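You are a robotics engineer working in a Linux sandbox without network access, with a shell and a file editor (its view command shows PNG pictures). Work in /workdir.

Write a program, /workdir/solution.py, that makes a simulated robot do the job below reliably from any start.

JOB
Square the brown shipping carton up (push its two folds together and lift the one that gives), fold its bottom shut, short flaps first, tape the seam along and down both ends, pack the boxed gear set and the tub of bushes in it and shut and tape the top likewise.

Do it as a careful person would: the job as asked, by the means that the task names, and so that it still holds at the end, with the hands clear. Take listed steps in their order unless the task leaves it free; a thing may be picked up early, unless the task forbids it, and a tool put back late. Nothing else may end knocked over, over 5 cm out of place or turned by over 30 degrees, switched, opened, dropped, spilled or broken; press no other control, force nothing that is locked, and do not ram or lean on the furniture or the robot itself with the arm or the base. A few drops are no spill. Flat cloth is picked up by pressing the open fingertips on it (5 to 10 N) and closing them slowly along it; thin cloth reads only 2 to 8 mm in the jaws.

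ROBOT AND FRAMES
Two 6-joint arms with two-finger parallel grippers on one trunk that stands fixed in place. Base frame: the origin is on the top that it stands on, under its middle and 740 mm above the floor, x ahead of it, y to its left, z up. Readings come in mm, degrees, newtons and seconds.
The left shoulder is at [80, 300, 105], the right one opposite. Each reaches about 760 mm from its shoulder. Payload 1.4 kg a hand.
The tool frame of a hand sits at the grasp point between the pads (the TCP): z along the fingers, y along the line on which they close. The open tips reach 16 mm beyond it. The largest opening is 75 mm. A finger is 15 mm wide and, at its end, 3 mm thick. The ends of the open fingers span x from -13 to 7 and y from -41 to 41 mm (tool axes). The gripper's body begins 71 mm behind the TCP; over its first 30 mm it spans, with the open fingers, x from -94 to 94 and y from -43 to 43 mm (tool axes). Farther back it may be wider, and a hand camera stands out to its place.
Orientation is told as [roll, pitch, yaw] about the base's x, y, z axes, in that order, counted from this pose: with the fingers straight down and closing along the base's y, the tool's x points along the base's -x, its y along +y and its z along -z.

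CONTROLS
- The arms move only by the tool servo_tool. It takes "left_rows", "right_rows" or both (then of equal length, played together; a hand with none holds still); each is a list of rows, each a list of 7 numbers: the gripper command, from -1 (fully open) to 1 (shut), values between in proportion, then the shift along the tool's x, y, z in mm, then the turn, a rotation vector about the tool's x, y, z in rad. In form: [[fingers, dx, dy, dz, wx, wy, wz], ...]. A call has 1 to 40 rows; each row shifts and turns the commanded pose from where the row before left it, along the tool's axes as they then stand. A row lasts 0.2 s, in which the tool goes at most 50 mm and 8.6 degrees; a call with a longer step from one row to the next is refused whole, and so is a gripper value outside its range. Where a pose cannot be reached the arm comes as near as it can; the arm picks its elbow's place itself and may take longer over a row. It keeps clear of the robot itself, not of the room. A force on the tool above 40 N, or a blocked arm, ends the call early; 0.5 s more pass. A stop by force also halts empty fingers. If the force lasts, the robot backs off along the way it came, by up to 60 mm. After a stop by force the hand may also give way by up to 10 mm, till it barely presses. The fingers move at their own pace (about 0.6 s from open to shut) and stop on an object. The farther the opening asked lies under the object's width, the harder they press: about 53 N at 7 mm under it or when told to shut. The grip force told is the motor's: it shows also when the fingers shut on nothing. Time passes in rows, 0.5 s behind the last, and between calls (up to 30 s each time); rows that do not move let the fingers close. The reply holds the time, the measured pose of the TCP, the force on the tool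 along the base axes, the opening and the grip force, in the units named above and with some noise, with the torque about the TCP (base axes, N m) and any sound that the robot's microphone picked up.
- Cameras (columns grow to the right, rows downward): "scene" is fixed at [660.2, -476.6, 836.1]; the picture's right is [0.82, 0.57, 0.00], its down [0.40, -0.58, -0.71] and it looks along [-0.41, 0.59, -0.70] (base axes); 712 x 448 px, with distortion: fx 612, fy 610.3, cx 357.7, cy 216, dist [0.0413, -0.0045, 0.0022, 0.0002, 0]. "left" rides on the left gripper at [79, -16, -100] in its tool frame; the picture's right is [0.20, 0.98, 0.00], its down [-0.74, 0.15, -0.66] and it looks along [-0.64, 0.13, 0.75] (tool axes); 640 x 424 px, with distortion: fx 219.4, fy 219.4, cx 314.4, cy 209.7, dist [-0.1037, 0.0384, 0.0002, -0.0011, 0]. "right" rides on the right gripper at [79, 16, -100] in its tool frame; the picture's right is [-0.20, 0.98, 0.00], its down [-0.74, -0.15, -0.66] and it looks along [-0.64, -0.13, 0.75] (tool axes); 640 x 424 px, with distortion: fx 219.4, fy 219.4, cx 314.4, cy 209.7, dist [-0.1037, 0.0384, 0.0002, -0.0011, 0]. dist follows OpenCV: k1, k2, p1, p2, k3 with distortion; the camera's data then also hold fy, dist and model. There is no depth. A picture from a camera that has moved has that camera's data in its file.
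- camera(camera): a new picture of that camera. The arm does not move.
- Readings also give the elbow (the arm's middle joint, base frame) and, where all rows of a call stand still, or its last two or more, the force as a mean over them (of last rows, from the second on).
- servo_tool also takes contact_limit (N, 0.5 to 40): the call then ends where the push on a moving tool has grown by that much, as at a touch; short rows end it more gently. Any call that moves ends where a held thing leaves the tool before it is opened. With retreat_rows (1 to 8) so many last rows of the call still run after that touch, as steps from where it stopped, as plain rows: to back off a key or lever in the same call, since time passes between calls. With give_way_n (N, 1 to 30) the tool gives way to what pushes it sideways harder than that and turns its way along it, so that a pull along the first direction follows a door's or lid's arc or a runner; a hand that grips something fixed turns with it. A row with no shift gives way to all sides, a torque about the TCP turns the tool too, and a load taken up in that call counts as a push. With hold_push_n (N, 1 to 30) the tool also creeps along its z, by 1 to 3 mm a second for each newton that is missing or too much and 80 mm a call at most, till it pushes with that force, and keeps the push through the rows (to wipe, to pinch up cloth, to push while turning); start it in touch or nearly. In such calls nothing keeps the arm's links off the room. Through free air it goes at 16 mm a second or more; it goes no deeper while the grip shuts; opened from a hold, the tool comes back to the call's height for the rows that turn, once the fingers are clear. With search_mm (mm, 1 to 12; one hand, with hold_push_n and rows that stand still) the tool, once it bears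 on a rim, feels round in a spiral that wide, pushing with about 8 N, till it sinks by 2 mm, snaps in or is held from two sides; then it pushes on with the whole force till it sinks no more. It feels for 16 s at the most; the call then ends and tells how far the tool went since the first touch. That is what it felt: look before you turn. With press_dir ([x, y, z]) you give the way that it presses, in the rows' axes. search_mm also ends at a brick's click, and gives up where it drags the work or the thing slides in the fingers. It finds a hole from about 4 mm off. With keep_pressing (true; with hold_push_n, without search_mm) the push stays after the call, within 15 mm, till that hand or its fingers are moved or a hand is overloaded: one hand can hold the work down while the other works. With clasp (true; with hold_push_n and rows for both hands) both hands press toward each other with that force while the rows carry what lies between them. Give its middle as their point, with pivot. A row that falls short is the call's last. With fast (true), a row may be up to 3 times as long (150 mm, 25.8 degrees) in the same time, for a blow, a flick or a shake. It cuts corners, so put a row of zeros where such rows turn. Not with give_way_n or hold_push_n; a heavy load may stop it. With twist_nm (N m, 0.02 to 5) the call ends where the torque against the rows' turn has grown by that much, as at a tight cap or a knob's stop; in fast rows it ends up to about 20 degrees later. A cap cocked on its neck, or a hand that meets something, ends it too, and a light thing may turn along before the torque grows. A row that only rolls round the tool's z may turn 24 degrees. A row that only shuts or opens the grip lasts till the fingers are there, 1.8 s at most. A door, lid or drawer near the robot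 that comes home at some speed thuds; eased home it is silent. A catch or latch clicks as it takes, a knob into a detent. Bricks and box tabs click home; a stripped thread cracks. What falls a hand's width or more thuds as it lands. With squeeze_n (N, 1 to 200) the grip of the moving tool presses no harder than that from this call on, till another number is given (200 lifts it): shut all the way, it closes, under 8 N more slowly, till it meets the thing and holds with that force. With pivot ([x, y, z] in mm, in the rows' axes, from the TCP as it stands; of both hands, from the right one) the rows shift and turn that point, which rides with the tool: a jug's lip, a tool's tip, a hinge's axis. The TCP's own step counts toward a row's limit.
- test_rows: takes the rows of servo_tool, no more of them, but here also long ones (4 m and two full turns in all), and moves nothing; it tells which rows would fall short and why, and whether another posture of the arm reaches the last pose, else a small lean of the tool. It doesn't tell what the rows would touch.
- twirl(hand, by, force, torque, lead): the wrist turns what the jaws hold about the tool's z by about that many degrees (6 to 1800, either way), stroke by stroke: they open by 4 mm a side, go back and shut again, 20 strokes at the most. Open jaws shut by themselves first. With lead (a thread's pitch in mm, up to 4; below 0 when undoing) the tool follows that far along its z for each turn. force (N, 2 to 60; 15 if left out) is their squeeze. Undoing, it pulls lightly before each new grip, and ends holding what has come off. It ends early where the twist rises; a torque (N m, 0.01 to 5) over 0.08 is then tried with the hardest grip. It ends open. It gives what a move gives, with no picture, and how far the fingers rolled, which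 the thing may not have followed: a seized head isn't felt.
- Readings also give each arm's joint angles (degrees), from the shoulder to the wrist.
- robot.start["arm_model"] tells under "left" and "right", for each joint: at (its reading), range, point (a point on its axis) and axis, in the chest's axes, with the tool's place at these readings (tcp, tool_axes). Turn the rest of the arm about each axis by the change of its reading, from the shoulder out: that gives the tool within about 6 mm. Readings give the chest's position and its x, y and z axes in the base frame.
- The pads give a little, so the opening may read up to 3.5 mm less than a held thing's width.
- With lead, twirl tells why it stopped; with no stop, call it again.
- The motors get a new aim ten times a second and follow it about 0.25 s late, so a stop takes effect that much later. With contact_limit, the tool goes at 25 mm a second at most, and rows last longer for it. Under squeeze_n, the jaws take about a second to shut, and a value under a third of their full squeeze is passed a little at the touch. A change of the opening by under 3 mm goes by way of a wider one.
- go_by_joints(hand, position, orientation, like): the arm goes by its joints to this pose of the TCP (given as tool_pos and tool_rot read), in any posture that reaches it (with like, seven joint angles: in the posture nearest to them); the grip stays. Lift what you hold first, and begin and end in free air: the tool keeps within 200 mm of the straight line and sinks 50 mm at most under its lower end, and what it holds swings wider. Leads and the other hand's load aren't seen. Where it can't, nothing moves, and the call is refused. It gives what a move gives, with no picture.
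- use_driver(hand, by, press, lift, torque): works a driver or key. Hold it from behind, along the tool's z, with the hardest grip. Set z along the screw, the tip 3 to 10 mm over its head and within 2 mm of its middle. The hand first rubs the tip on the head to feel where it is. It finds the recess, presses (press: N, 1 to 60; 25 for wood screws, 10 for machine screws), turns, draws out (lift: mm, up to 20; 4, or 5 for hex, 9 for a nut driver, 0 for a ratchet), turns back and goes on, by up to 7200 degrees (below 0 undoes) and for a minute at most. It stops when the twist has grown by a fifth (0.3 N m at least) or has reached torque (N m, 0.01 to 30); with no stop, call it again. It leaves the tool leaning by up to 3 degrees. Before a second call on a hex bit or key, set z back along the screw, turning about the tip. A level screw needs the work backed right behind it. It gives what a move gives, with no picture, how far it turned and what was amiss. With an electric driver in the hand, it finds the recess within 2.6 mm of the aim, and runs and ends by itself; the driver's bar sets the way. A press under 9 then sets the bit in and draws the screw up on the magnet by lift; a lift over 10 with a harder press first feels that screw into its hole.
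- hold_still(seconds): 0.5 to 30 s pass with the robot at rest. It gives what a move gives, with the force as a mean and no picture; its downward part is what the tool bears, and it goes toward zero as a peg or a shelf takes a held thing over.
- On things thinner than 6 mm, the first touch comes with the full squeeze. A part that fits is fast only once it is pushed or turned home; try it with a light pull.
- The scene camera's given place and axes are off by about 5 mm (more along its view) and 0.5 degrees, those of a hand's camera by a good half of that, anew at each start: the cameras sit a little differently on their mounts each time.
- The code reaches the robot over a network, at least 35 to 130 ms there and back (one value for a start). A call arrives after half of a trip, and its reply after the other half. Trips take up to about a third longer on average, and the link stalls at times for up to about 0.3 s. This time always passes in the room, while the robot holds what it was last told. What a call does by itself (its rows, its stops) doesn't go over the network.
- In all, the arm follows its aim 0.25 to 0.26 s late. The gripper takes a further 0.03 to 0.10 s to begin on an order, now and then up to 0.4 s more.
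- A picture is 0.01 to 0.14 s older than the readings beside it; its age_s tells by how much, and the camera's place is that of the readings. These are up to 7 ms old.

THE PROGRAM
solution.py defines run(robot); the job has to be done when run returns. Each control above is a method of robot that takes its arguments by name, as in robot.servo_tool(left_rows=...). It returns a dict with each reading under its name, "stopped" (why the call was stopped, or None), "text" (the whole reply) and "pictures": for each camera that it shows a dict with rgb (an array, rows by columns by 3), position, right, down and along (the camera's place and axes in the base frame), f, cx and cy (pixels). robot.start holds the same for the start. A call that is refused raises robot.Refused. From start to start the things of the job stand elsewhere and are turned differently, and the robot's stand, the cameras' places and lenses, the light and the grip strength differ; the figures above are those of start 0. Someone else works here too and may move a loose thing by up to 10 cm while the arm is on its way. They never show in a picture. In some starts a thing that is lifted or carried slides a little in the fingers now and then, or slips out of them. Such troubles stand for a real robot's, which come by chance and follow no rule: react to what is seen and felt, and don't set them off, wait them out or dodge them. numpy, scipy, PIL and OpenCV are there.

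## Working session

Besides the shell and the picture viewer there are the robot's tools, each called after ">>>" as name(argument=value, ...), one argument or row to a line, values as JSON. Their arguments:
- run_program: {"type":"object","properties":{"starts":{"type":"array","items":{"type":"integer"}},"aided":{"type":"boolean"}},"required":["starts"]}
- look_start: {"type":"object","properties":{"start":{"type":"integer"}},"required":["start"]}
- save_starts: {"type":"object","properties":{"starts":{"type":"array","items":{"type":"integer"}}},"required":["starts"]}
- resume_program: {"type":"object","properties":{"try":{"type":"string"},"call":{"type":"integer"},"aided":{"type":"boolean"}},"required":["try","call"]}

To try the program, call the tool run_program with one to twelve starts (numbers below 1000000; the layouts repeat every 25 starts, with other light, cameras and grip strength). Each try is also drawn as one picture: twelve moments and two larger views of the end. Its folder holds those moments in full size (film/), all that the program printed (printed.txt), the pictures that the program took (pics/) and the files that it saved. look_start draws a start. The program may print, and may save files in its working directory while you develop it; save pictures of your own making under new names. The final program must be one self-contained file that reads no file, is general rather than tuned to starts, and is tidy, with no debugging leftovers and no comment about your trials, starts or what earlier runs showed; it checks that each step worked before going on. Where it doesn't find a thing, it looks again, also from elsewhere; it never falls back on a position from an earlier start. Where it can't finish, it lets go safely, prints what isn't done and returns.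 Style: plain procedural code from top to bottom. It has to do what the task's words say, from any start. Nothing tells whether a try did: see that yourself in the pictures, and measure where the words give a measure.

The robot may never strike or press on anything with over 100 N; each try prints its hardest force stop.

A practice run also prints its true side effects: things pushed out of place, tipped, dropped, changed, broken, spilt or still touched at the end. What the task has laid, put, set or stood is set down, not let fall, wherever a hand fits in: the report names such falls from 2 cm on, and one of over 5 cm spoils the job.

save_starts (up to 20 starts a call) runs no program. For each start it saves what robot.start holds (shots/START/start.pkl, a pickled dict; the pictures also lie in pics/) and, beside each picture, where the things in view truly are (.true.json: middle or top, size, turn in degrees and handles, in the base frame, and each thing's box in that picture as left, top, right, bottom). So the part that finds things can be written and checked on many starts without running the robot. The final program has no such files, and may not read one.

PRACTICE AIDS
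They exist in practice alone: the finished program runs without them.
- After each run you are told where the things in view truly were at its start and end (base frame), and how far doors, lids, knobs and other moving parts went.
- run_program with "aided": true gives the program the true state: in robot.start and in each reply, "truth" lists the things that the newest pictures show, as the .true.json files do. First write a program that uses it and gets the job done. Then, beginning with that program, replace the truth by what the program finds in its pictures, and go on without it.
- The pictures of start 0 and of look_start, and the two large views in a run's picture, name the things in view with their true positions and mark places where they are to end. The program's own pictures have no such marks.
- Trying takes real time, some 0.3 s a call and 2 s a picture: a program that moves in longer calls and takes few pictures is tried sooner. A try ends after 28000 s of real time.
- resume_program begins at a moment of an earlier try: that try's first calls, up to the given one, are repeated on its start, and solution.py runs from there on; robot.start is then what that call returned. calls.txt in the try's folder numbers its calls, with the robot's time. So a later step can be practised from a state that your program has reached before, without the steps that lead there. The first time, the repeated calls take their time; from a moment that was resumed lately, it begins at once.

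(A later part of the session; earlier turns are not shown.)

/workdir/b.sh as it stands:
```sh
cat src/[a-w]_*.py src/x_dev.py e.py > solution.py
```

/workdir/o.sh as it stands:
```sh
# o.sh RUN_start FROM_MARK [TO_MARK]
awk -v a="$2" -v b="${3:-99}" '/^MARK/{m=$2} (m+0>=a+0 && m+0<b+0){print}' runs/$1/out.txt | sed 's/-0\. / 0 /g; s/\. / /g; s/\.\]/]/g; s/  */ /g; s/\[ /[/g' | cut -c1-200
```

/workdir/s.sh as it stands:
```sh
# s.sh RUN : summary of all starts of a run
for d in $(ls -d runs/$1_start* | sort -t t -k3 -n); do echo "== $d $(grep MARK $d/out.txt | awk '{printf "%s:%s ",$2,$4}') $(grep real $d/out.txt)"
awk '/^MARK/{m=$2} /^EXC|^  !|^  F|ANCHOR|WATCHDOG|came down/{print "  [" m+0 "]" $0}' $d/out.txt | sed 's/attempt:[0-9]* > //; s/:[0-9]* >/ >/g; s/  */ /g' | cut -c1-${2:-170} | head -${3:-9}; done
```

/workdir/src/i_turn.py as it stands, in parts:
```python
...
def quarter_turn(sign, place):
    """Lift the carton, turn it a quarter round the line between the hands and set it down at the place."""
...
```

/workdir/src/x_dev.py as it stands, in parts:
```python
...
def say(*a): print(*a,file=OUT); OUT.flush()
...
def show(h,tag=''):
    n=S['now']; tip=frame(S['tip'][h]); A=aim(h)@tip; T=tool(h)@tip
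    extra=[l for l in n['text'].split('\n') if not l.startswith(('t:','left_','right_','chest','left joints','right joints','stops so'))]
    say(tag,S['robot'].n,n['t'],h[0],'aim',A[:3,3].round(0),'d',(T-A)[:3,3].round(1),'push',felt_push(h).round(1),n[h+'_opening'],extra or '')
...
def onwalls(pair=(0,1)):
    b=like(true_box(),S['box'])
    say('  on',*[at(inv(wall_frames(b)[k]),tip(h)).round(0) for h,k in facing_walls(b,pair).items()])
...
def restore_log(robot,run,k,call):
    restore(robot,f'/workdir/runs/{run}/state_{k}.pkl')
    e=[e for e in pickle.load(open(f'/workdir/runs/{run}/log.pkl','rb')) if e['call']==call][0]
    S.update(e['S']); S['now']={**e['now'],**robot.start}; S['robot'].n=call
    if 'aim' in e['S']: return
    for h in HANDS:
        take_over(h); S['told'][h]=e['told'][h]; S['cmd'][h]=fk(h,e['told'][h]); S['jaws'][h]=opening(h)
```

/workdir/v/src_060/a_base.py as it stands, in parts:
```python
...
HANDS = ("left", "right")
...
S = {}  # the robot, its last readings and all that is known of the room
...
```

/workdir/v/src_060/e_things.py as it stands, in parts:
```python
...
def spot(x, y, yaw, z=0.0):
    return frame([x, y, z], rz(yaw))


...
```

>>> resume_program(
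  try="078_start6",
  call=174,
  aided=true,
)

```text
start 6: the program ran to its end; ended at 457 s after 74 calls; force stops 0; side effects: none; picture: runs/079_start6/film.png
truly, at the start (base frame, mm): boxed gear set middle [175.0, 201.0, 18.0], turned -137.0 degrees; brown shipping carton inside top [95.0, -91.0, 79.0], turned -101.0 degrees; tub of bushes middle [144.0, 93.0, 19.0], turned 86.0 degrees; brown shipping carton back top flap middle [191.0, -264.0, 11.0], turned to 0.0 degrees (shut 90.0, open 0.0); red tape gun middle [224.0, -470.0, 29.0], turned 11.0 degrees; brown shipping carton front top flap middle [221.0, -117.0, 2.0], turned to 0.0 degrees (shut 90.0, open 0.0); brown shipping carton back wall middle [107.0, -247.0, 11.0], turned to 178.0 degrees (shut 90.0, open 0.0); carton leaflet middle [464.0, -108.0, 133.0], turned -100.0 degrees; brown shipping carton left top flap middle [223.0, -86.0, 8.0], turned to 0.0 degrees (shut 90.0, open 0.0); brown shipping carton left wall middle [142.0, -70.0, 8.0], turned to 2.0 degrees (shut 90.0, open 0.0); brown shipping carton right bottom flap middle [20.0, -260.0, 4.0], turned to -0.0 degrees (shut 90.0, open 0.0); brown shipping carton back bottom flap middle [22.0, -230.0, 11.0], turned to 0.0 degrees (shut 90.0, open 0.0); brown shipping carton front bottom flap middle [51.0, -83.0, 2.0], turned to 0.0 degrees (shut 90.0, open 0.0); blue motor lead middle [149.0, 520.0, 3.0]; brown shipping carton left bottom flap middle [61.0, -54.0, 8.0], turned to 0.0 degrees (shut 90.0, open 0.0); blue plug middle [25.0, 494.0, 7.0], turned 90.0 degrees
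truly, at the end (base frame, mm): brown shipping carton middle [114.0, 72.0, 124.0], turned -37.0 degrees; tub of bushes middle [419.0, 193.0, 19.0], turned 88.0 degrees; brown shipping carton back bottom flap middle [243.0, 158.0, 210.0], turned to -1.3 degrees (shut 90.0, open 0.0); brown shipping carton right bottom flap middle [262.0, 52.0, 206.0], turned to 4.2 degrees (shut 90.0, open 0.0); brown shipping carton front bottom flap middle [113.0, 70.0, 210.0], turned to -3.7 degrees (shut 90.0, open 0.0); brown shipping carton back wall middle [243.0, 157.0, 124.0], turned to 110.2 degrees (shut 90.0, open 0.0); brown shipping carton right wall middle [264.0, 50.0, 124.0], turned to 69.8 degrees (shut 90.0, open 0.0); brown shipping carton left bottom flap middle [97.0, 175.0, 206.0], turned to 8.2 degrees (shut 90.0, open 0.0); brown shipping carton back top flap middle [243.0, 157.0, 38.0], turned to -0.1 degrees (shut 90.0, open 0.0); brown shipping carton left wall middle [94.0, 179.0, 124.0], turned to 69.8 degrees (shut 90.0, open 0.0); brown shipping carton right top flap middle [263.0, 50.0, 42.0], turned to 0.0 degrees (shut 90.0, open 0.0); brown shipping carton front top flap middle [114.0, 72.0, 38.0], turned to -0.0 degrees (shut 90.0, open 0.0); brown shipping carton left top flap middle [93.0, 180.0, 42.0], turned to -1.3 degrees (shut 90.0, open 0.0); carton leaflet middle [464.0, -108.0, 133.0], turned -100.0 degrees
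truly, parts that move: brown shipping carton back top flap turns from 90 (shut) to 0 (open) degrees: 0 at the start, -11.4 to 0.1 on the way, -0.1 at the end; brown shipping carton front top flap turns from 90 (shut) to 0 (open) degrees: 0 at the start, 0 to 11.1 on the way, -0 at the end; brown shipping carton back wall turns from 90 (shut) to 0 (open) degrees: 178 at the start, 45 to 178 on the way, 110.2 at the end; brown shipping carton left top flap turns from 90 (shut) to 0 (open) degrees: 0 at the start, -5.1 to 1.8 on the way, -1.3 at the end; brown shipping carton left wall turns from 90 (shut) to 0 (open) degrees: 2 at the start, 2 to 135 on the way, 69.8 at the end; brown shipping carton right bottom flap turns from 90 (shut) to 0 (open) degrees: -0 at the start, -0 to 16.1 on the way, 4.2 at the end; brown shipping carton back bottom flap turns from 90 (shut) to 0 (open) degrees: 0 at the start, -9.4 to 0 on the way, -1.3 at the end; brown shipping carton front bottom flap turns from 90 (shut) to 0 (open) degrees: 0 at the start, -10.4 to 0.2 on the way, -3.7 at the end
Could not fold the bottom shut: a pose is out of the left arm's reach
Could not fold the bottom shut: a pose is out of the left arm's reach
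Could not fold the bottom shut: a pose is out of the left arm's reach
```

```bash
cd /workdir; sh s.sh 079; cat src/h_work.py
```

```text
== runs/079_start6  real 148
 [0] F 207 [39, 16] bend_flaps
 [0] F 208 [38, 16] wait
 [0]ANCHOR left [ 0.7 0.1 -0. 7.5 -0.6 0.4]
 [0]EXC NoWay("a pose is out of the left arm's reach") fold_bottom > fold_shut > fold_short > meet_flaps > travel:557
 [0]EXC NoWay("a pose is out of the left arm's reach") fold_bottom > fold_shut > fold_short > meet_flaps > travel:557
 [0]EXC NoWay("a pose is out of the left arm's reach") fold_bottom > fold_shut > fold_short > meet_flaps > travel:557


# ---------------------------------------------------------------- squaring the carton

HOME = np.array([0.0, -5.0, 95.0, 65.0, 0.0, 0.0])
NO_PUSH = np.zeros(3)


def tip(hand):
    return at(tool(hand), S["tip"][hand])


def shifted(T, by):
    return frame(by) @ T


def use_fingertips(widths):
    for h in widths:
        S["tip"][h] = TIP
    if any(abs(S["jaws"][h] - w) > 0.5 for h, w in widths.items()):
        jaws(widths, squeeze_n=200)


def low_fold(box):
    """The frame on the table at the fold that stays down."""
    corner = at(box["T"], [-(LONG + WIDE * cos(box["angle"])) / 2, -WIDE / 2 * sin(box["angle"]), 0])
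    return spot(corner[0], corner[1], yaw_of(box["T"]))


def drag_flat(goal, hands):
    """Press the carton flat and slide it to a place under the spread fingertips of one hand, or more exactly under both."""
    middle, angle = low_fold(S["box"]) @ frame((LONG + WIDE) / 2 * EX), max(S["box"]["angle"], FLAT)
    if hands == 2:
        side = np.sign(goal[1, 0])
        presses = {h: tip_at([105 * side * SIDE[h], 0, 10], lean(90 + 90 * side * SIDE[h], 18, -90 * SIDE[h])) for h in HANDS}
    else:
        options = [(h, spot(x, 0, yaw) @ tip_at([0, 0, 11], lean(0, 8, 180))) for h in HANDS for x in (0, -40) for yaw in range(0, 360, 30)]
        hand, press = max(options, key=lambda o: min(grip_ease(o[0], T @ o[1]) + 0.05 * ik(o[0], T @ o[1])[1] for T in (middle, goal)))
        make_room(hand, middle @ press)
        make_room(hand, goal @ press)
        presses = {hand: press}

    def over(T, up=0.0, a=FLAT):
        raised = WIDE * np.array([cos(a) - 1, 0, sin(a) - sin(FLAT)])
        return {h: T @ shifted(press, up * EZ + raised * (0.5 if press[0, 3] < -80 else 1)) for h, press in presses.items()}

    use_fingertips({h: 75.0 if hands == 1 else 0.0 for h in presses})
    for h, T in over(middle, 30, angle).items():
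        travel(h, T, margin=16)
    settle(*presses)
    straight(over(middle), 6)
    down = {h: -(7.5 - 1.5 * hands) * EZ for h in presses}
    straight(over(middle), pushes=down, least=3)
    through({h: [T @ press for T in glide(middle, goal, 8)] for h, press in presses.items()},
            {h: down[h] + 1.8 * unit((over(goal)[h] - over(middle)[h])[:3, 3]) for h in presses})
    for _ in range(2):
        misses = {h: (at(T, TIP) - tip(h)) * [1, 1, 0] for h, T in over(goal).items()}
        say('drag', misses)  #D
        if max(np.linalg.norm(miss) for miss in misses.values()) > 3:
            straight({h: shifted(aim(h), miss) for h, miss in misses.items()}, 4)
    straight(over(goal), pushes=down, least=2)
    straight(over(goal, 3), pushes={h: NO_PUSH for h in presses}, least=2)
    straight(over(goal, 40, angle), 12)
    note_carton(lying(low_fold(flat_at(goal)), angle))


def lifting(fold, point, tilt, skew=0.0):
    """The pose of the hand at the fold that gives."""
    s = np.sign(fold[1, 0])
    return tip_at(point, lean(yaw_of(fold) + 180 - s * skew, tilt, -90 * s))


def stopping(fold, point, tilt):
    """The pose of the hand at the fold that stays down."""
    return tip_at(point, lean(yaw_of(fold), tilt, 90 * np.sign(fold[1, 0])))


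def plant(stop, fold):
    """Press the fingertips on the table behind the low fold; gives their place."""
    straight({stop: stopping(fold, at(fold, [-9, 0, 3]), 30)}, 6)
    straight({stop: stopping(fold, at(fold, [-7, 0, 0]), 30)}, 3, {stop: 2 * fold[:3, 0] - 6 * EZ}, least=3)
    return at(fold, [-7, 0, tip(stop)[2] + 1])


def part_walls(fold, rest, lifter):
    """Push the folds of the flat carton together and lift the one that gives; False if the walls stay together."""
    stop, along = OTHER[lifter], fold[:3, 0]
    travel(lifter, lifting(fold, at(fold, [382, 0, 35]), 15, -24))
    straight({lifter: lifting(fold, at(fold, [378, 0, 3]), 15, -24)}, 6)
    straight({lifter: lifting(fold, at(fold, [375, 0, 1]), 15, -24)}, 3, {lifter: -along - 2 * EZ}, least=2)
    straight({lifter: lifting(fold, at(fold, [349, 0, 1]), 15, -4)}, 4)
    straight({lifter: aim(lifter), stop: stopping(fold, rest, 30)}, 4, {lifter: -6 * along, stop: 6 * along - 7 * EZ}, least=3)
    corner = tip(stop) * [1, 1, 0] + 2 * EZ
    span = np.linalg.norm((tip(lifter) - corner)[:2])
    along = unit((tip(lifter) - corner) * [1, 1, 0])

    def squeeze(rise, force, bevel, tilt, step):
        slope = along * cos(rise) + EZ * sin(rise)
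        straight({lifter: lifting(fold, corner + (span - 3) * slope, bevel - rise), stop: stopping(fold, rest, tilt)}, step,
                 {lifter: -force * slope, stop: max(6, 0.7 * force) * along - 7 * EZ}, least=3)
        return span - np.linalg.norm(tip(lifter) - tip(stop))

    squeeze(8, 6, 15, 30, 10)
    squeeze(14, 7, 8, 34, 10)
    # The walls part when the fingertips bear right on the creases, so they are rolled over the folds.
    for force, bevel, tilt in ((12, 3, 42), (16, 3, 46), (19, 3, 48), (20, 3, 41), (21, 3, 32), (23, 3, 24), (24, 3, 48), (25, 3, 40),
                               (25, 9, 30), (27, 18, 46), (28, 12, 38), (28, 6, 24), (28, 0, 42), (29, 3, 50), (29, 3, 30)):
        closer = squeeze(14, force, bevel, tilt, 4)
        say('squeeze', force, bevel, tilt, round(closer, 1), *[(np.round(S["now"][h + "_ft_force"]), felt_push(h).round()) for h in (lifter, stop)])  #D
        if closer > 12:
            break
    slipped = closer > 2.6 * force
    squeeze(14, 9, bevel, tilt, 4)
    if closer > 12 and not slipped:
        return True
    if not slipped:
        squeeze(0, 6, 15, 30, 8)
    straight({lifter: shifted(aim(lifter), 30 * along + 5 * EZ), stop: shifted(aim(stop), 20 * EZ - 12 * along)},
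             8, {h: NO_PUSH for h in HANDS})
    return False


def square_up():
    """Push the folds together and lift the one that gives, till the walls stand."""
    fold, start = low_fold(S["box"]), S["box"]["angle"]
    along = fold[:3, 0]
    lifter = "left" if along[1] > 0 else "right"
    stop = OTHER[lifter]
    # The hands work a little beyond the walls' middle, where the lifting one is clear of its own shoulder.
    inward = frame(SIDE[lifter] * np.clip(215 - at(fold, [LONG + WIDE, 0, 0])[0], 0, 28) * EY)
    fold = fold @ inv(inward)

    def raising(angle, off=0.0):
        point = at(fold, [LONG + WIDE * cos(angle) + 9 + off, 0, CARD + WIDE * sin(angle) - 12])
        return max((lifting(fold, point, tilt) for tilt in range(-5, 10)), key=lambda T: min(true_ik(lifter, T)[1], 0))

    def push(angle):
        return -np.interp(angle, [10, 45], [12, 5]) * unit((LONG + WIDE * cos(angle)) * along + WIDE * sin(angle) * EZ)

    use_fingertips({lifter: 0, stop: 0})
    travel(stop, stopping(fold, at(fold, [-20, 0, 35]), 30), margin=16)
    rest = plant(stop, fold)
    if start > 10:
        travel(lifter, raising(start, 25), margin=16)
    elif part_walls(fold, rest, lifter):
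        start = 40
    else:
        return
    fold = spot(*(tip(stop) + 4 * along)[:2], yaw_of(fold))
    note_carton(lying(fold @ inward, 61))
    angles = np.linspace(start, 106, int((106 - start) / 3) + 1)
    straight({lifter: raising(start), stop: stopping(fold, rest, 44)}, 5, {lifter: push(start), stop: 5 * along - 6 * EZ}, least=4)
    through({lifter: [raising(a) for a in angles]}, {lifter: [push(a) for a in angles]})
    # Both hands slide the carton away from the shoulder that its walls will lean toward.
    slide = max(-SIDE[lifter] * fold[1, 3] - 95, 0) * along
    straight({stop: stopping(fold, rest + 9 * EZ - 3 * along, 50)}, 4, {stop: 4 * along}, least=3)
    fold = shifted(fold, slide)
    straight({lifter: raising(106), stop: shifted(aim(stop), slide)}, 6, {stop: 5 * along})
    show(stop); show(lifter); tell()  #D
    wait(8)
    through({lifter: [raising(a) for a in range(106, 48, -6)], stop: [aim(stop)] * 7}, {h: NO_PUSH for h in HANDS})
    straight({lifter: shifted(aim(lifter), 30 * along + 15 * EZ), stop: shifted(aim(stop), -15 * along)}, 10)
    tell()  #D
    box, share = fit_carton(take("scene", *HANDS), lying(fold @ inward, 61), 60)
    judge(box, share)  #D
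    if share > 0.5:
        fold = low_fold(box) @ inv(inward)
    note_carton(lying(fold @ inward, 61))
    overbend(fold, inward, lifter)


def overbend(fold, inward, hand):
    """Lean the walls well past upright and hold them there, since the creases spring back."""
    along, stop = fold[:3, 0], OTHER[hand]
    use_fingertips({hand: 36})

    def straddling(angle, off=0.0):
        top = 2 * CARD + WIDE * sin(angle)
        wall = (CARD + (top - 19 - CARD) * cos(angle)) / sin(angle)
        point = at(fold, [LONG + wall - 15.3 + 0.7 * off, 0, top - 9.5 + 0.7 * off])
        return tip_at(point, lean(yaw_of(fold) + 180, 32, -90 * SIDE[hand]))

    def push(angle, spring):
        steep = np.interp(angle, [60, 100, 135], [38, 70, 88])
        return max(4.0, spring / sin(angle - steep)) * -(along * cos(steep) + EZ * sin(steep))

    def rising(angles):
        through({hand: [straddling(a) for a in angles]}, {hand: [push(a, (a - 55) / 16) for a in angles]})

    straight({stop: stopping(fold, plant(stop, fold), 48)}, 8, {stop: 3 * along - 6 * EZ})
    straight({hand: straddling(61, 30)}, 15)
    straight({hand: straddling(61)}, 6)
    rising(np.linspace(61, 103, 14))
    show(hand); tell()  #D
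    straight({stop: shifted(aim(stop), 12 * EZ - 15 * along)}, 8, {stop: NO_PUSH})
    note_carton(lying(fold @ inward, 103))
    travel(stop, HOME, margin=12)
    tell()  #D
    rising(np.linspace(103, 138, 12)[1:])
    wait(16)
    show(hand); tell()  #D
    back = np.linspace(138, 82, 15)[1:]
    through({hand: [straddling(a) for a in back]}, {hand: [push(max(a, 110), (a - 82) / 12) for a in back]})
    show(hand); tell()  #D
    straight({hand: straddling(82, 30)}, 6, {hand: NO_PUSH})
    note_carton(lying(fold @ inward, 85))
```

```bash
cd /workdir && cat runs/079_start6/out.txt | cut -c1-200 | head -60; cat src/j_fold.py src/i_turn.py
```

```text
easiest left 28 [-90.  58. -60.]
easiest right 34 [90. 58. 80.]
slack 1.0
  on [ 21. -11. -12.] [-16.  -2. -11.]
  on [ 20. -10. -10.] [-17.  -0.  -9.]
   T  [216.  80.  80.] rpy [ 90.   1. -94.] a 91.7 [0. 0. 0. 0. 1. 0. 0. 0.]
   V 0.75 [224.  88.  79.] yaw -91 a 91 [ 0. -0.  0.  1.  2. -0. -0. -0.] | err [8. 6. 0.] 1.3 -0.4 [0 0 0 1 0 0 0 0]
easiest left 25 [-65.  50. -80.]
slack 7.8
  on [  2. -11.  -8.] [ -4.  -2. -14.]
  on [-65. -13. -14.] [ 5. -7. -9.]
   T  [188.  88. 130.] rpy [  6.  -0. -73.] a 62.0 [0. 1. 0. 0. 1. 0. 3. 0.]
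   V 0.72 [200.  92. 123.] yaw -74 a 65 [ 1.  1.  3.  1.  2. -0.  2. -0.] | err [ 9.  5. -1.] 0.7 -0.5 [ 1 -1  3  1  1  0  0 -1]
easiest left 8 [ 45  45 180]
easiest right 12 [-30  52 180]
  F 207 [39, 16] bend_flaps
bend 150 [ 9. 13.]
   T  [164.  89. 123.] rpy [ -0.   0. -35.] a 48.3 [ 17.  16. -10.  -9.  -4.   0.  10. -10.]
  F 208 [38, 16] wait
ANCHOR left [ 0.7  0.1 -0.   7.5 -0.6  0.4]
   V 0.74 [187. 118. 123.] yaw -37 a 71 [ 8.  6.  1.  0.  2.  1.  2. -0.] | err [ 9.  3. -1.] 0.3 1.4 [0 2 5 2 3 1 2 0]
easiest left 7 [-15  45 180]
easiest right 16 [ 15  52 180]
EXC NoWay("a pose is out of the left arm's reach") attempt:2412 > fold_bottom:2335 > fold_shut:2321 > fold_short:1665 > meet_flaps:1631 > travel:557
   V 0.73 [187. 117. 123.] yaw -37 a 71 [ 7.  6.  1. -0.  2.  1.  2. -0.] | err [ 9.  3. -1.] 0.1 1.4 [-1  2  5  1  3  1  2  0]
easiest left 7 [-15  45 180]
easiest right 16 [ 15  52 180]
EXC NoWay("a pose is out of the left arm's reach") attempt:2412 > fold_bottom:2335 > fold_shut:2321 > fold_short:1665 > meet_flaps:1631 > travel:557
   V 0.73 [187. 118. 123.] yaw -37 a 71 [6. 6. 1. 0. 2. 1. 2. 0.] | err [ 8.  3. -1.] 0.2 1.4 [-2  1  5  1  3  1  2  0]
easiest left 7 [-15  45 180]
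easiest right 16 [ 15  52 180]
EXC NoWay("a pose is out of the left arm's reach") attempt:2412 > fold_bottom:2335 > fold_shut:2321 > fold_short:1665 > meet_flaps:1631 > travel:557
   V 0.73 [187. 118. 123.] yaw -37 a 71 [ 6.  6.  1. -0.  2.  1.  2.  0.] | err [ 8.  3. -1.] 0.1 1.4 [-2  2  5  1  4  1  2  0]
real 148


# ---------------------------------------------------------------- folding flaps

SETTING = 15  # seconds that a crease takes to set; it then springs back by two fifths


def bent(box, flaps, angle):
    angles = box["flaps"].copy()
    angles[list(flaps)] = angle
    return carton(box["T"], box["angle"], angles)


def flaps_on_top(pair):
    """For each hand, the upper flap of that one of these two walls which is on its side."""
    return {h: k + 4 * (S["box"]["T"][2, 2] < 0) for h, k in facing_walls(S["box"], pair).items()}


def plan_folds(flaps, end, choices, fade=0.0):
    """For each hand, a function that gives its pose and its push at an angle of its flap."""
    box, reach = S["box"], 54.0
    angles = np.linspace(0, end, 4)
    shapes = [carton_blocks(bent(box, flaps.values(), a)) for a in angles]

    def pressing(hand, choice, angle, off=0.0):
        (skew, tilt, roll), k = choice, flaps[hand]
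        F, inward = flap_frame(box, k, angle), flap_frame(box, k, 0)[:3, 1]
        azimuth = atan2(inward[1], inward[0]) + SIDE[hand] * skew * (1 - fade * angle / end)
        R = lean(azimuth, max(tilt - 0.22 * max(angle - 20, 0), 28), -SIDE[hand] * roll)
        torque = np.interp(angle - box["flaps"][k], [0, 25, 90], [0, 1.1, 1.4]) * (WIDE if k % 4 < 2 else LONG)
        return touching(at(F, [0, -CARD - off, reach]), R, F[:3, 1]), torque / reach * F[:3, 1]

    plans, busy = {}, [h for h in HANDS if h not in flaps]
    mates = [body(h, S["aim"][h])[0] for h in busy] * len(angles)
    for h in flaps:
        best = easiest(h, choices, lambda c: [pressing(h, c, a)[0] for a in angles], shapes, mates=mates, enough=24)
        plans[h] = partial(pressing, h, best)
        mates = [body(h, true_ik(h, plans[h](a)[0])[0], 0.0)[0] for a in angles]
    return plans


def meet_flaps(plans, angle=0.0):
    use_fingertips({h: 0.0 for h in plans})
    for h, plan in plans.items():
        travel(h, plan(angle, 20)[0], margin=14)
    settle(*plans, within=3.0)
    straight({h: plan(angle)[0] for h, plan in plans.items()}, 8)


def bend_flaps(plans, start, end, step=5.0, down=0.0, brace=None):
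    """Push the flaps from one angle to another, and at last so many newtons down; False if one of them does not give.

    A bracing hand stays where it is and pushes back.
    """
    angles = np.linspace(start, end, int(abs(end - start) / step) + 2)[1:]
    more = np.linspace(0, down * EZ, len(angles))
    paths = {h: [plan(a)[0] for a in angles] for h, plan in plans.items()}
    pushes = {h: [plan(a)[1] for a in angles] - more for h, plan in plans.items()}
    if brace:
        paths[brace] = [aim(brace)] * len(angles)
        pushes[brace] = S["push"][brace][2] * EZ - pushes[OTHER[brace]] * [0.5, 0.5, 0]
    through(paths, pushes)
    lags = [(at(aim(h), TIP) - tip(h)) @ unit(pushes[h][-1] - 0.01 * EZ) for h in plans]
    say('bend', end, np.round(lags)); tell()  #D
    return sum(lags) < 8 + 5 * len(lags)


def leave_flaps(plans, start, rest):
    angles = np.linspace(start, rest, int((start - rest) / 10) + 2)
    through({h: [plan(a)[0] for a in angles] + [plan(rest, off)[0] for off in (12, 25)] for h, plan in plans.items()},
            {h: [f * S["push"][h][:3] for f in np.r_[np.linspace(1, 0, len(angles)) ** 2, 0, 0]] for h in plans})


def fold_short(end):
    """Fold both short flaps in, far past level and long enough for the creases to set."""
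    flaps = flaps_on_top((0, 1))
    start = np.clip(S["box"]["flaps"][list(flaps.values())].min(), 0, 80)
    plans = plan_folds(flaps, end, leans((0, 15, -15, 30, 45, -30), (60, 52, 45), (180, 150, -150)), 0.65)
    meet_flaps(plans, start)
    bend_flaps(plans, start, end)
    wait(SETTING)
    leave_flaps(plans, end, 72)
    note_carton(bent(S["box"], flaps.values(), 0.6 * end))


def trap_short_flaps():
    """Hold both short flaps down with the left hand till the right hand has turned its long flap over them.

    Short flaps that stand a little open would jam the long ones. The right hand
    bears on the flap's rim, since a push on its face would slide the carton away.
    """
    seam, k = seam_frame(S["box"]), flaps_on_top((2, 3))["right"]
    F, spread = flap_frame(S["box"], k, 0), lean(yaw_of(seam) - 90, 20, 180)

    def toppling(angle, off=0.0):
        R = lean(atan2(F[1, 1], F[0, 1]) - 15, np.interp(angle, [30, 85], [74, 54]), 90)
        point = at(F @ frame(R=rx(-angle)), [0, -CARD, FLAP]) + 22 * R[:, 2] + (off + 8) * EZ
        inward, down = (np.interp(angle, [0, 6, 22, 50], forces) for forces in ([0, 1, 2.5, 0.5], [0, 10, 10, 7]))
        return tip_at(point, R), inward * F[:3, 1] - down * EZ

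    above, start = reaching("left", tip_at(at(seam, [0, 24, 95]), spread)), max(S["box"]["flaps"][k], 0)
    use_fingertips({"left": 75.0})
    make_room("left", above)
    travel("left", above, margin=12)
    straight({"left": tip_at(at(seam, [0, 22, 32]), spread)}, 10)
    settle("left")
    straight({"left": tip_at(at(seam, [0, 22, -12]), spread)}, 5, {"left": -3 * EZ})
    meet_flaps({"right": toppling}, start)
    gives = bend_flaps({"right": toppling}, start, 46, 2.0)
    straight({"left": above}, 12, {"left": NO_PUSH})
    if not gives:
        return leave_flaps({"right": toppling}, 40, 0)
    bend_flaps({"right": toppling}, 46, 86, 3.0)
    wait(SETTING)
    leave_flaps({"right": toppling}, 86, 50)
    note_carton(bent(bent(S["box"], flaps_on_top((0, 1)).values(), 87), [k], 50))


def fold_long():
    """Fold both long flaps over the short ones: together if they stand alike, or else the lower one first."""
    flaps = flaps_on_top((2, 3))
    starts = {h: np.clip(S["box"]["flaps"][k], 0, 60) for h, k in flaps.items()}
    first, second = sorted(HANDS, key=starts.get, reverse=True)
    choices = leans((0, 15, 30, 45, 60, -15), (60, 52, 68), (60, 90, 30, 180, 135))
    held, brace, half = {}, None, starts[second] + 30
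    if starts[first] > starts[second] + 25:
        held, brace = plan_folds({first: flaps[first]}, 92, choices), first
        meet_flaps(held, starts[first])
        bend_flaps(held, starts[first], 92, down=7.0)
        note_carton(bent(S["box"], [flaps[first]], 90))
    plans = plan_folds({h: k for h, k in flaps.items() if h != brace}, 92, choices)
    meet_flaps(plans, starts[second])
    if not bend_flaps(plans, starts[second], half + 10, brace=brace):
        leave_flaps(plans, half, starts[second])
        return leave_flaps(held, 92, 45) if held else None
    bend_flaps(plans, half + 10, 92, brace=brace)
    wait(SETTING)
    leave_flaps({**held, **plans}, 92, 45)
    note_carton(bent(bent(S["box"], flaps.values(), 52), flaps_on_top((0, 1)).values(), 90))


# ---------------------------------------------------------------- moving the carton between both hands

CLASP = 7.0  # newtons


def facing_walls(box, pair):
    """Which of two opposite walls is on each hand's side."""
    return {h: max(pair, key=lambda k: SIDE[h] * wall_frames(box)[k][1, 3]) for h in HANDS}


def clasp(way, above=0.0, driver=None):
    """Take the carton by its short walls through a list of poses.

    Each hand presses a little toward a fold, which keeps the walls square. With driver, the
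    right hand has its fingers spread, starts with these axes and turns with the carton.
    """
    box = S["box"]
    boxes = [box] + [moved(box, T) for T in way]
    picks = np.linspace(0, len(way), 4).round().astype(int)
    shapes = [carton_blocks(boxes[i]) for i in picks]
    widths = {"left": 0.0, "right": 0.0 if driver is None else 52.0}
    aside = np.clip(0.5 * (93.0 - box["angle"]), -4, 9)
    paths, inward, spots = {}, {}, {}
    for h, k in facing_walls(box, (0, 1)).items():
        local = above * wall_frames(box)[k][2, :3] * [1, 0, 1] + [aside, -CARD, 0]
        points = spots[h] = [at(wall_frames(b)[k], local) for b in boxes]
        inward[h] = [wall_frames(b)[k][:3, 1] for b in boxes]
        if widths[h]:
            axes = [(b["T"] @ inv(box["T"]))[:3, :3] @ driver for b in boxes]
        else:
            s = SIDE[h]
            choices = leans(-s * np.array([90, 75, 105, 65, 50, 120]), (58, 50, 42), s * np.array([-80, -60, -35, 0, 135, -135, 90]))
            best = easiest(h, choices, lambda c: [touching(points[i], lean(*c), inward[h][i]) for i in picks], shapes, enough=26)
            axes = [lean(*best)] * len(boxes)
        paths[h] = [touching(p, R, n) for p, R, n in zip(points, axes, inward[h])]
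    pushes = {h: CLASP * unit(np.subtract(spots[OTHER[h]], spots[h])) for h in HANDS}
    use_fingertips(widths)
    for h in HANDS:
        travel(h, shifted(paths[h][0], -18 * inward[h][0]), margin=14)
    settle(*HANDS, within=3.0)
    straight({h: shifted(paths[h][0], 2 * inward[h][0]) for h in HANDS}, 5)
    straight({h: paths[h][0] for h in HANDS}, 5, {h: pushes[h][0] for h in HANDS}, least=3)
    slack = sum((tool(h) @ frame(TIP) - aim(h) @ frame(TIP))[:3, 3] @ inward[h][0] for h in HANDS)
    say('slack', round(slack, 1)); onwalls()  #D
    paths = {h: [shifted(T, slack / 2 * n) for T, n in zip(paths[h], inward[h])] for h in HANDS}
    through({h: paths[h][1:] for h in HANDS}, {h: pushes[h][1:] for h in HANDS})
    onwalls(); tell()  #D
    through({h: [shifted(paths[h][-1], -d * inward[h][-1]) for d in (0, 0, 4, 10, 20)] for h in HANDS},
            {h: [f * pushes[h][-1] for f in (0.5, 0.1, 0, 0, 0)] for h in HANDS})
    note_carton(boxes[-1])


def glide(A, B, step=12.0):
    """Poses from A to B, starting and ending gently."""
    far, angle = apart(A, B)
    n = int(max(far / step, angle / (step / 2.5))) + 2
    return [between(A, B, t) for t in np.cumsum(np.r_[0.5, np.ones(n - 2), 0.5]) / (n - 1)]


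def carry(x, y, by):
    """Move the carton to a place and turn it by so many degrees; one that lies on its side is slid."""
    T = S["box"]["T"]
    goal = frame([x, y, T[2, 3]], rz(by) @ T[:3, :3])
    if abs(T[2, 2]) < 0.5:
        clasp(glide(T, goal), -15.0)
    else:
        clasp([shifted(T, 5 * EZ)] + glide(shifted(T, 6 * EZ), shifted(goal, 6 * EZ)) + [shifted(goal, -EZ)], 20.0)


def quarter_turn(sign, place):
    """Lift the carton, turn it a quarter round the line between the hands and set it down at the place."""
    box = S["box"]
    T = box["T"]
    skew = wrap(2 * (yaw_of(T) - 90)) / 2

    def raised(t, gap):
        R = rz((1 - t) * skew) @ ry(90 * sign * t) @ rz(-skew) @ T[:3, :3]
        low = min(B[2, 3] - np.abs(B[2, :3]) @ half for B, half in carton_blocks(moved(box, frame(R=R))))
        return frame([*(T + t * (place - T))[:2, 3], gap - low], R)

    way = [raised(0, g) for g in (4, 10)] + [raised(t, 16) for t in np.linspace(0, 1, 21)] + [raised(1, g) for g in (10, 5, 0, -3)]
    clasp(way, driver=rz(skew) @ ry(14 - 45 * sign) @ lean(90, 57, 180))
    note_carton(moved(box, raised(1, 0)))
```

View /workdir/runs/079_start6/film.png

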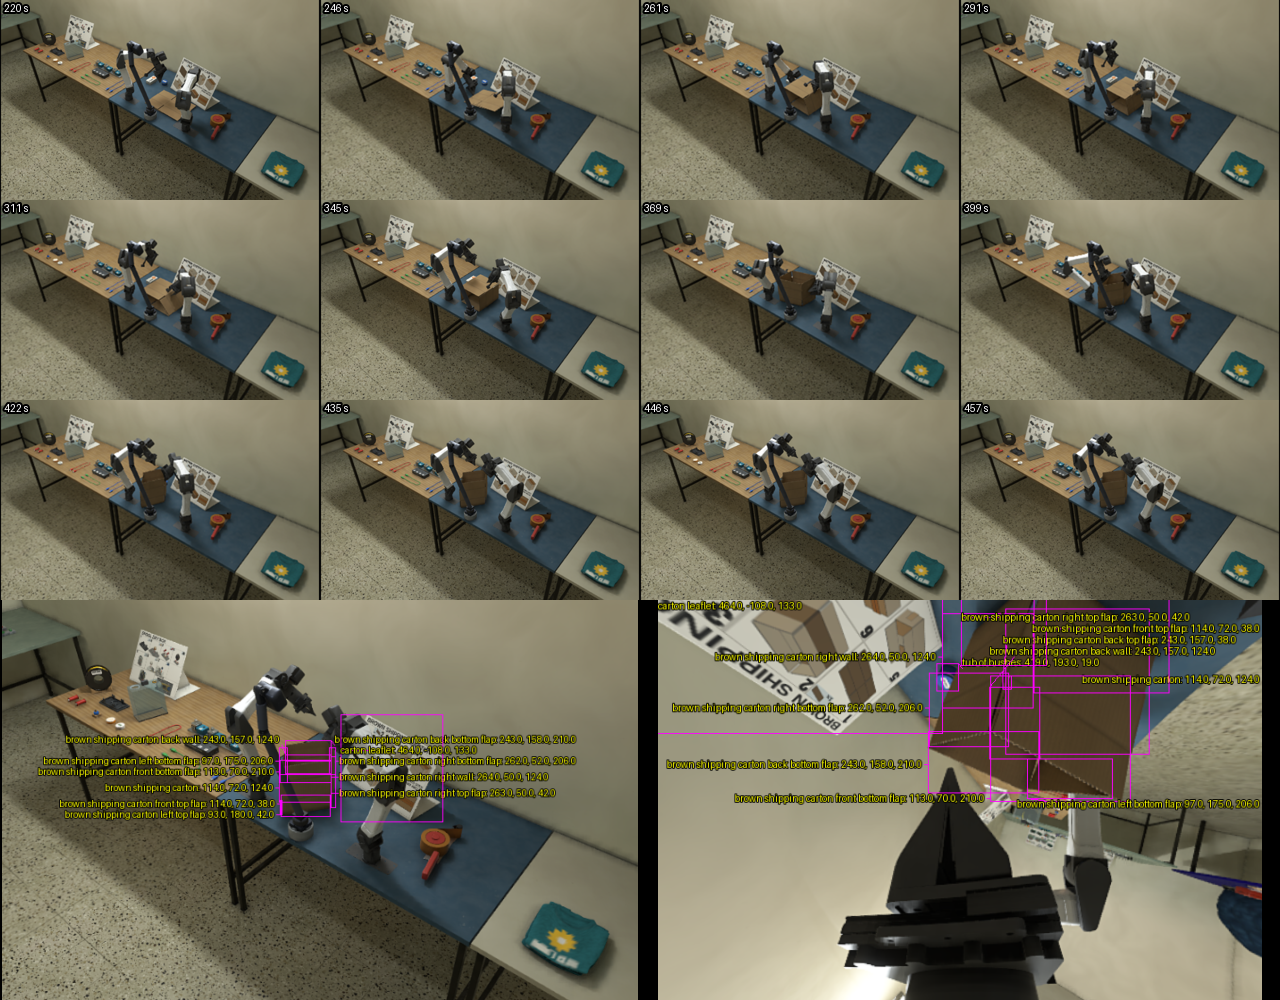

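```bash
cd /workdir && for d in runs/069_start*; do echo $d; sh o.sh $(basename $d) 3 4 | grep -A3 '^slack' | grep -v '^--' | paste - - - - | cut -c1-200; done; sed -n 175,210p runs/079_start6/calls.txt | cut -c1-120; ls runs/079_start6/film runs/079_start6/pics | head -50
```

```text
runs/069_start0
slack 1.7	 on [-18 -10 2] [18 -2 3]	 on [-18 -9 -0] [18 -3 2]	 T [236 84 79] rpy [90 0 86] a 82.0 [0 0 0 0 0 0 0 0]
slack 5.8	 on [5 -10 0] [8 -6 -9]	 on [12 -10 -2] [10 -6 -9]	 T [237 84 124] rpy [0 0 83] a 98.7 [0 0 0 0 0 0 0 -1]
slack 2.8	 on [10 -7 15] [10 -6 14]	 on [14 -6 15] [12 -4 17]	 T [247 89 131] rpy [0 0 31] a 92.4 [92 91 -1 -1 0 0 0 1]
runs/069_start14
slack 8.4	 on [-30 17 -3] [-3 -5 12]	 on [-3 15 15] [-50 -6 42]	 T [217 73 6] rpy [90 0 95] a 2.0 [0 0 0 0 -1 0 1 0]
slack 6.2	 on [-29 19 -0] [5 -5 -5]	 on [-12 17 31] [-29 -6 39]	 T [198 81 6] rpy [90 0 92] a 2.0 [0 0 0 0 -1 0 1 0]
slack 8.0	 on [-19 18 -2] [-5 -5 -7]	 on [-15 16 35] [-28 -5 39]	 T [194 84 6] rpy [90 0 92] a 2.0 [0 0 0 0 -1 0 1 0]
slack 9.2	 on [-21 17 13] [-10 -5 -3]	 on [-20 14 53] [-24 -5 43]	 T [189 89 6] rpy [90 0 92] a 2.0 [0 0 0 0 -1 0 1 0]
slack 7.5	 on [-21 19 -1] [-9 -6 -1]	 on [-6 16 43] [-35 -5 44]	 T [183 77 6] rpy [90 0 90] a 2.0 [0 0 0 0 -1 0 1 0]
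slack 8.3	 on [-23 18 12] [-7 -5 3]	 on [5 14 58] [-38 -4 45]	 T [182 66 6] rpy [90 0 90] a 2.0 [0 0 0 0 -1 0 1 0]
slack 7.9	 on [-20 18 9] [-6 -5 -5]	 on [6 15 58] [-47 -5 44]	 T [182 64 6] rpy [90 0 90] a 2.0 [0 0 0 0 -1 0 1 0]
slack 7.2	 on [-19 19 10] [-7 -5 -6]	 on [12 15 59] [-50 -5 38]	 T [180 57 6] rpy [90 0 89] a 2.0 [0 0 0 0 -1 0 1 0]
slack 7.9	 on [-19 18 10] [-6 -5 -6]	 on [6 14 63] [-44 -4 44]	 T [176 64 6] rpy [90 0 90] a 2.0 [0 0 0 0 -1 0 1 0]
runs/069_start17
slack 2.9	 on [-18 -7 4] [19 -4 4]	 on [-17 -9 2] [19 -4 4]	 T [224 85 79] rpy [90 0 87] a 84.9 [0 0 0 0 -1 0 1 0]
slack 4.2	 on [2 -10 1] [9 -7 -9]	 on [22 -10 -8] [11 -8 -10]	 T [230 86 125] rpy [0 -1 80] a 106.6 [0 0 0 0 -1 0 1 0]
slack 3.8	 on [5 -6 17] [5 -5 11]	 on [7 -7 16] [8 -5 12]	 T [223 111 129] rpy [-1 0 39] a 92.4 [91 90 -1 -1 -1 0 1 1]
runs/069_start2
slack -1.4	 on [-15 -10 9] [17 -5 14]	 on [-14 -10 4] [17 -3 9]	 T [230 81 79] rpy [90 0 85] a 89.6 [0 0 0 0 -1 0 1 0]
slack 1.9	 on [-1 -12 7] [2 -7 1]	 on [-7 -11 -5] [16 -6 -11]	 T [226 81 124] rpy [0 0 87] a 93.4 [0 0 0 0 -1 0 1 0]
slack 3.1	 on [4 -10 14] [23 -7 12]	 on [15 -15 14] [22 3 14]	 T [238 87 132] rpy [0 0 28] a 92.4 [92 90 -1 -1 -1 0 1 0]
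slack 6.0	 on [1 -15 21] [1 2 23]	 on [0 -14 23] [1 2 25]	 T [241 88 127] rpy [0 2 36] a 87.4 [92 90 -1 -1 -1 0 1 1]
runs/069_start22
slack 5.1	 on [15 -4 10] [-33 19 -10]	 on [131 -1 39] [-158 26 -14]	 T [197 -60 6] rpy [90 0 -92] a 2.0 [-1 0 1 0 0 0 0 0]
slack 11.9	 on [3 -10 10] [-10 9 12]	 on [109 -20 15] [-143 16 -29]	 T [198 -34 6] rpy [90 0 -93] a 2.0 [-1 0 1 0 0 0 0 0]
runs/069_start4
slack 4.5	 on [17 -4 -2] [-14 -5 4]	 on [18 -3 -3] [-13 -5 4]	 T [238 85 80] rpy [90 1 -91] a 87.7 [0 0 0 0 0 0 0 -0]
slack 7.8	 on [1 -4 2] [-3 -9 -2]	 on [-7 -4 -5] [-4 -8 -5]	 T [233 85 125] rpy [0 0 -88] a 85.3 [0 2 0 0 0 0 1 -0]
slack 8.5	 on [8 -5 15] [8 -7 16]	 on [10 -1 16] [-4 -6 23]	 T [258 87 126] rpy [0 1 -142] a 92.4 [90 91 -1 -1 0 0 0 1]
runs/069_start6
slack 4.2	 on [14 -4 -2] [-27 18 -12]	 on [122 0 25] [-152 27 -17]	 T [193 -53 6] rpy [90 0 -94] a 2.0 [-1 0 1 0 0 0 0 0]
runs/069_start9
slack 0.5	 on [-17 -9 9] [18 -5 6]	 on [-15 -10 8] [17 -3 7]	 T [232 84 78] rpy [90 0 88] a 81.7 [1 0 0 0 0 0 0 0]
slack 4.6	 on [3 -11 12] [9 -6 -5]	 on [-3 -10 1] [10 -7 -5]	 T [235 83 124] rpy [0 0 87] a 95.6 [1 0 0 0 0 0 4 -3]
slack 2.6	 on [2 -10 12] [11 -6 13]	 on [10 -11 11] [13 -2 13]	 T [244 87 129] rpy [0 -1 32] a 92.4 [93 91 -1 -1 0 0 1 -0]
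175 321.6 s servo_tool
176 325.0 s servo_tool
177 328.7 s servo_tool
178 329.5 s servo_tool
179 331.1 s servo_tool
180 332.3 s servo_tool
181 334.9 s servo_tool
182 336.5 s servo_tool
183 341.8 s servo_tool
184 345.4 s servo_tool
185 345.4 s camera
186 345.6 s camera
187 345.8 s camera
188 350.1 s servo_tool
189 355.4 s servo_tool
190 360.5 s servo_tool
191 362.1 s servo_tool
192 363.4 s servo_tool
193 369.4 s servo_tool
194 371.0 s servo_tool
195 374.1 s servo_tool
196 378.4 s servo_tool
197 378.5 s camera
198 378.6 s camera
199 378.8 s camera
200 381.6 s servo_tool
201 386.3 s servo_tool
202 388.5 s servo_tool
203 389.2 s servo_tool
204 390.2 s servo_tool
205 391.0 s servo_tool
206 392.2 s servo_tool
207 398.9 s servo_tool
208 414.4 s hold_still
209 417.4 s servo_tool
210 418.2 s go_by_joints
runs/079_start6/film:
00_220s.png
01_246s.png
02_261s.png
03_291s.png
04_311s.png
05_345s.png
06_369s.png
07_399s.png
08_422s.png
09_435s.png
10_446s.png
11_457s.png

runs/079_start6/pics:
210_right.json
210_right.png
222_scene.json
222_scene.png
223_left.json
223_left.png
224_right.json
224_right.png
235_scene.json
235_scene.png
236_left.json
236_left.png
237_right.json
237_right.png
253_scene.json
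253_scene.png
254_left.json
254_left.png
255_right.json
255_right.png
264_scene.json
264_scene.png
265_left.json
265_left.png
266_right.json
266_right.png
275_scene.json
275_scene.png
276_left.json
276_left.png
277_right.json
277_right.png
286_scene.json
286_scene.png
287_left.json
```

```bash
cd /workdir && cp runs/078_start6/state_3.pkl runs/079_start6/ && cat > e.py <<'EOF'
def trial(robot):
    restore_log(robot,'079_start6',3,187)
    S['split']=3; S['cams']=['scene','left']
    S['each']=lambda:([show(h,' .') for h in HANDS],onwalls())
    place = spot(S["bench"][0, 3], 85, 90); axis=S["box"]["T"][:3, 2]
    say(place[:3,3],[ (b[0][:3,3],b[1]) for b in S['things']['leaflet']])
    quarter_turn(-np.sign(axis[0]), place)
EOF
sh b.sh; cat q.py | head -30
```

```text
# crops round the carton: q.py cols radius size RUN:i,j,k ...
from lib import *
import sys
ims=[];labs=[]
for a in sys.argv[4:]:
    run,I=a.split(':'); L=pickle.load(open('runs/'+run.replace('_','_start')+'/log.pkl','rb'))
    for i in eval('['+I+']'):
        v=mkview(L[i],True); ims.append(crop(v,v['rgb'],S['box']['T'][:3,3]+[0,0,20],float(sys.argv[2]),int(sys.argv[3]))[0]); labs.append(f"{run} {i%len(L)} c{L[i]['call']}")
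sheet(ims,int(sys.argv[1]),labels=labs)
```

>>> resume_program(
  try="079_start6",
  call=187,
  aided=true,
)

```text
start 6: the program crashed; ended at 377 s after 33 calls; force stops 0; side effects: none; picture: runs/080_start6/film.png
truly, at the start (base frame, mm): boxed gear set middle [175.0, 201.0, 18.0], turned -137.0 degrees; brown shipping carton inside top [95.0, -91.0, 79.0], turned -101.0 degrees; tub of bushes middle [144.0, 93.0, 19.0], turned 86.0 degrees; brown shipping carton back top flap middle [191.0, -264.0, 11.0], turned to 0.0 degrees (shut 90.0, open 0.0); red tape gun middle [224.0, -470.0, 29.0], turned 11.0 degrees; brown shipping carton front top flap middle [221.0, -117.0, 2.0], turned to 0.0 degrees (shut 90.0, open 0.0); brown shipping carton back wall middle [107.0, -247.0, 11.0], turned to 178.0 degrees (shut 90.0, open 0.0); carton leaflet middle [464.0, -108.0, 133.0], turned -100.0 degrees; brown shipping carton left top flap middle [223.0, -86.0, 8.0], turned to 0.0 degrees (shut 90.0, open 0.0); brown shipping carton left wall middle [142.0, -70.0, 8.0], turned to 2.0 degrees (shut 90.0, open 0.0); brown shipping carton right bottom flap middle [20.0, -260.0, 4.0], turned to -0.0 degrees (shut 90.0, open 0.0); brown shipping carton back bottom flap middle [22.0, -230.0, 11.0], turned to 0.0 degrees (shut 90.0, open 0.0); brown shipping carton front bottom flap middle [51.0, -83.0, 2.0], turned to 0.0 degrees (shut 90.0, open 0.0); blue motor lead middle [149.0, 520.0, 3.0]; brown shipping carton left bottom flap middle [61.0, -54.0, 8.0], turned to 0.0 degrees (shut 90.0, open 0.0); blue plug middle [25.0, 494.0, 7.0], turned 90.0 degrees
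truly, at the end (base frame, mm): brown shipping carton middle [115.0, 95.0, 124.0], turned -75.0 degrees; tub of bushes middle [419.0, 193.0, 19.0], turned 88.0 degrees; brown shipping carton right wall middle [218.0, -18.0, 124.0], turned to 66.4 degrees (shut 90.0, open 0.0); brown shipping carton left wall middle [163.0, 188.0, 124.0], turned to 66.4 degrees (shut 90.0, open 0.0); brown shipping carton right top flap middle [218.0, -18.0, 42.0], turned to 0.0 degrees (shut 90.0, open 0.0); brown shipping carton right bottom flap middle [218.0, -17.0, 206.0], turned to 1.4 degrees (shut 90.0, open 0.0); brown shipping carton left bottom flap middle [163.0, 188.0, 206.0], turned to 0.0 degrees (shut 90.0, open 0.0); brown shipping carton left top flap middle [163.0, 187.0, 42.0], turned to 1.3 degrees (shut 90.0, open 0.0); brown shipping carton back wall middle [267.0, 75.0, 124.0], turned to 113.6 degrees (shut 90.0, open 0.0); brown shipping carton back top flap middle [267.0, 75.0, 38.0], turned to 0.0 degrees (shut 90.0, open 0.0); brown shipping carton back bottom flap middle [267.0, 75.0, 210.0], turned to 0.0 degrees (shut 90.0, open 0.0); brown shipping carton front bottom flap middle [115.0, 95.0, 210.0], turned to 0.2 degrees (shut 90.0, open 0.0); brown shipping carton front top flap middle [116.0, 95.0, 38.0], turned to 1.6 degrees (shut 90.0, open 0.0); carton leaflet middle [464.0, -108.0, 133.0], turned -100.0 degrees; blue motor lead middle [149.0, 520.0, 3.0]; blue plug middle [25.0, 494.0, 7.0], turned 90.0 degrees
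truly, parts that move: brown shipping carton back top flap turns from 90 (shut) to 0 (open) degrees: 0 at the start, 0 to 0 on the way, 0 at the end; brown shipping carton front top flap turns from 90 (shut) to 0 (open) degrees: 0 at the start, 0 to 2.3 on the way, 1.6 at the end; brown shipping carton back wall turns from 90 (shut) to 0 (open) degrees: 178 at the start, 88.3 to 178 on the way, 113.6 at the end; brown shipping carton left top flap turns from 90 (shut) to 0 (open) degrees: 0 at the start, 0 to 1.3 on the way, 1.3 at the end; brown shipping carton left wall turns from 90 (shut) to 0 (open) degrees: 2 at the start, 2 to 91.7 on the way, 66.4 at the end; brown shipping carton right bottom flap turns from 90 (shut) to 0 (open) degrees: -0 at the start, -0 to 1.5 on the way, 1.4 at the end; brown shipping carton back bottom flap turns from 90 (shut) to 0 (open) degrees: 0 at the start, 0 to 0 on the way, 0 at the end; brown shipping carton front bottom flap turns from 90 (shut) to 0 (open) degrees: 0 at the start, 0 to 0.2 on the way, 0.2 at the end
Traceback (most recent call last):
  File "solution.py", line 2489, in run
    dump(); dog.cancel(); say('real',round(time.time()-t0))
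    ~~~~^^
  File "solution.py", line 2461, in dump
    def dump(): pickle.dump(LOG,open('log.pkl','wb'))
                ~~~~~~~~~~~^^^^^^^^^^^^^^^^^^^^^^^^^^
AttributeError: Can't get local object 'trial.<locals>.<lambda>'
```

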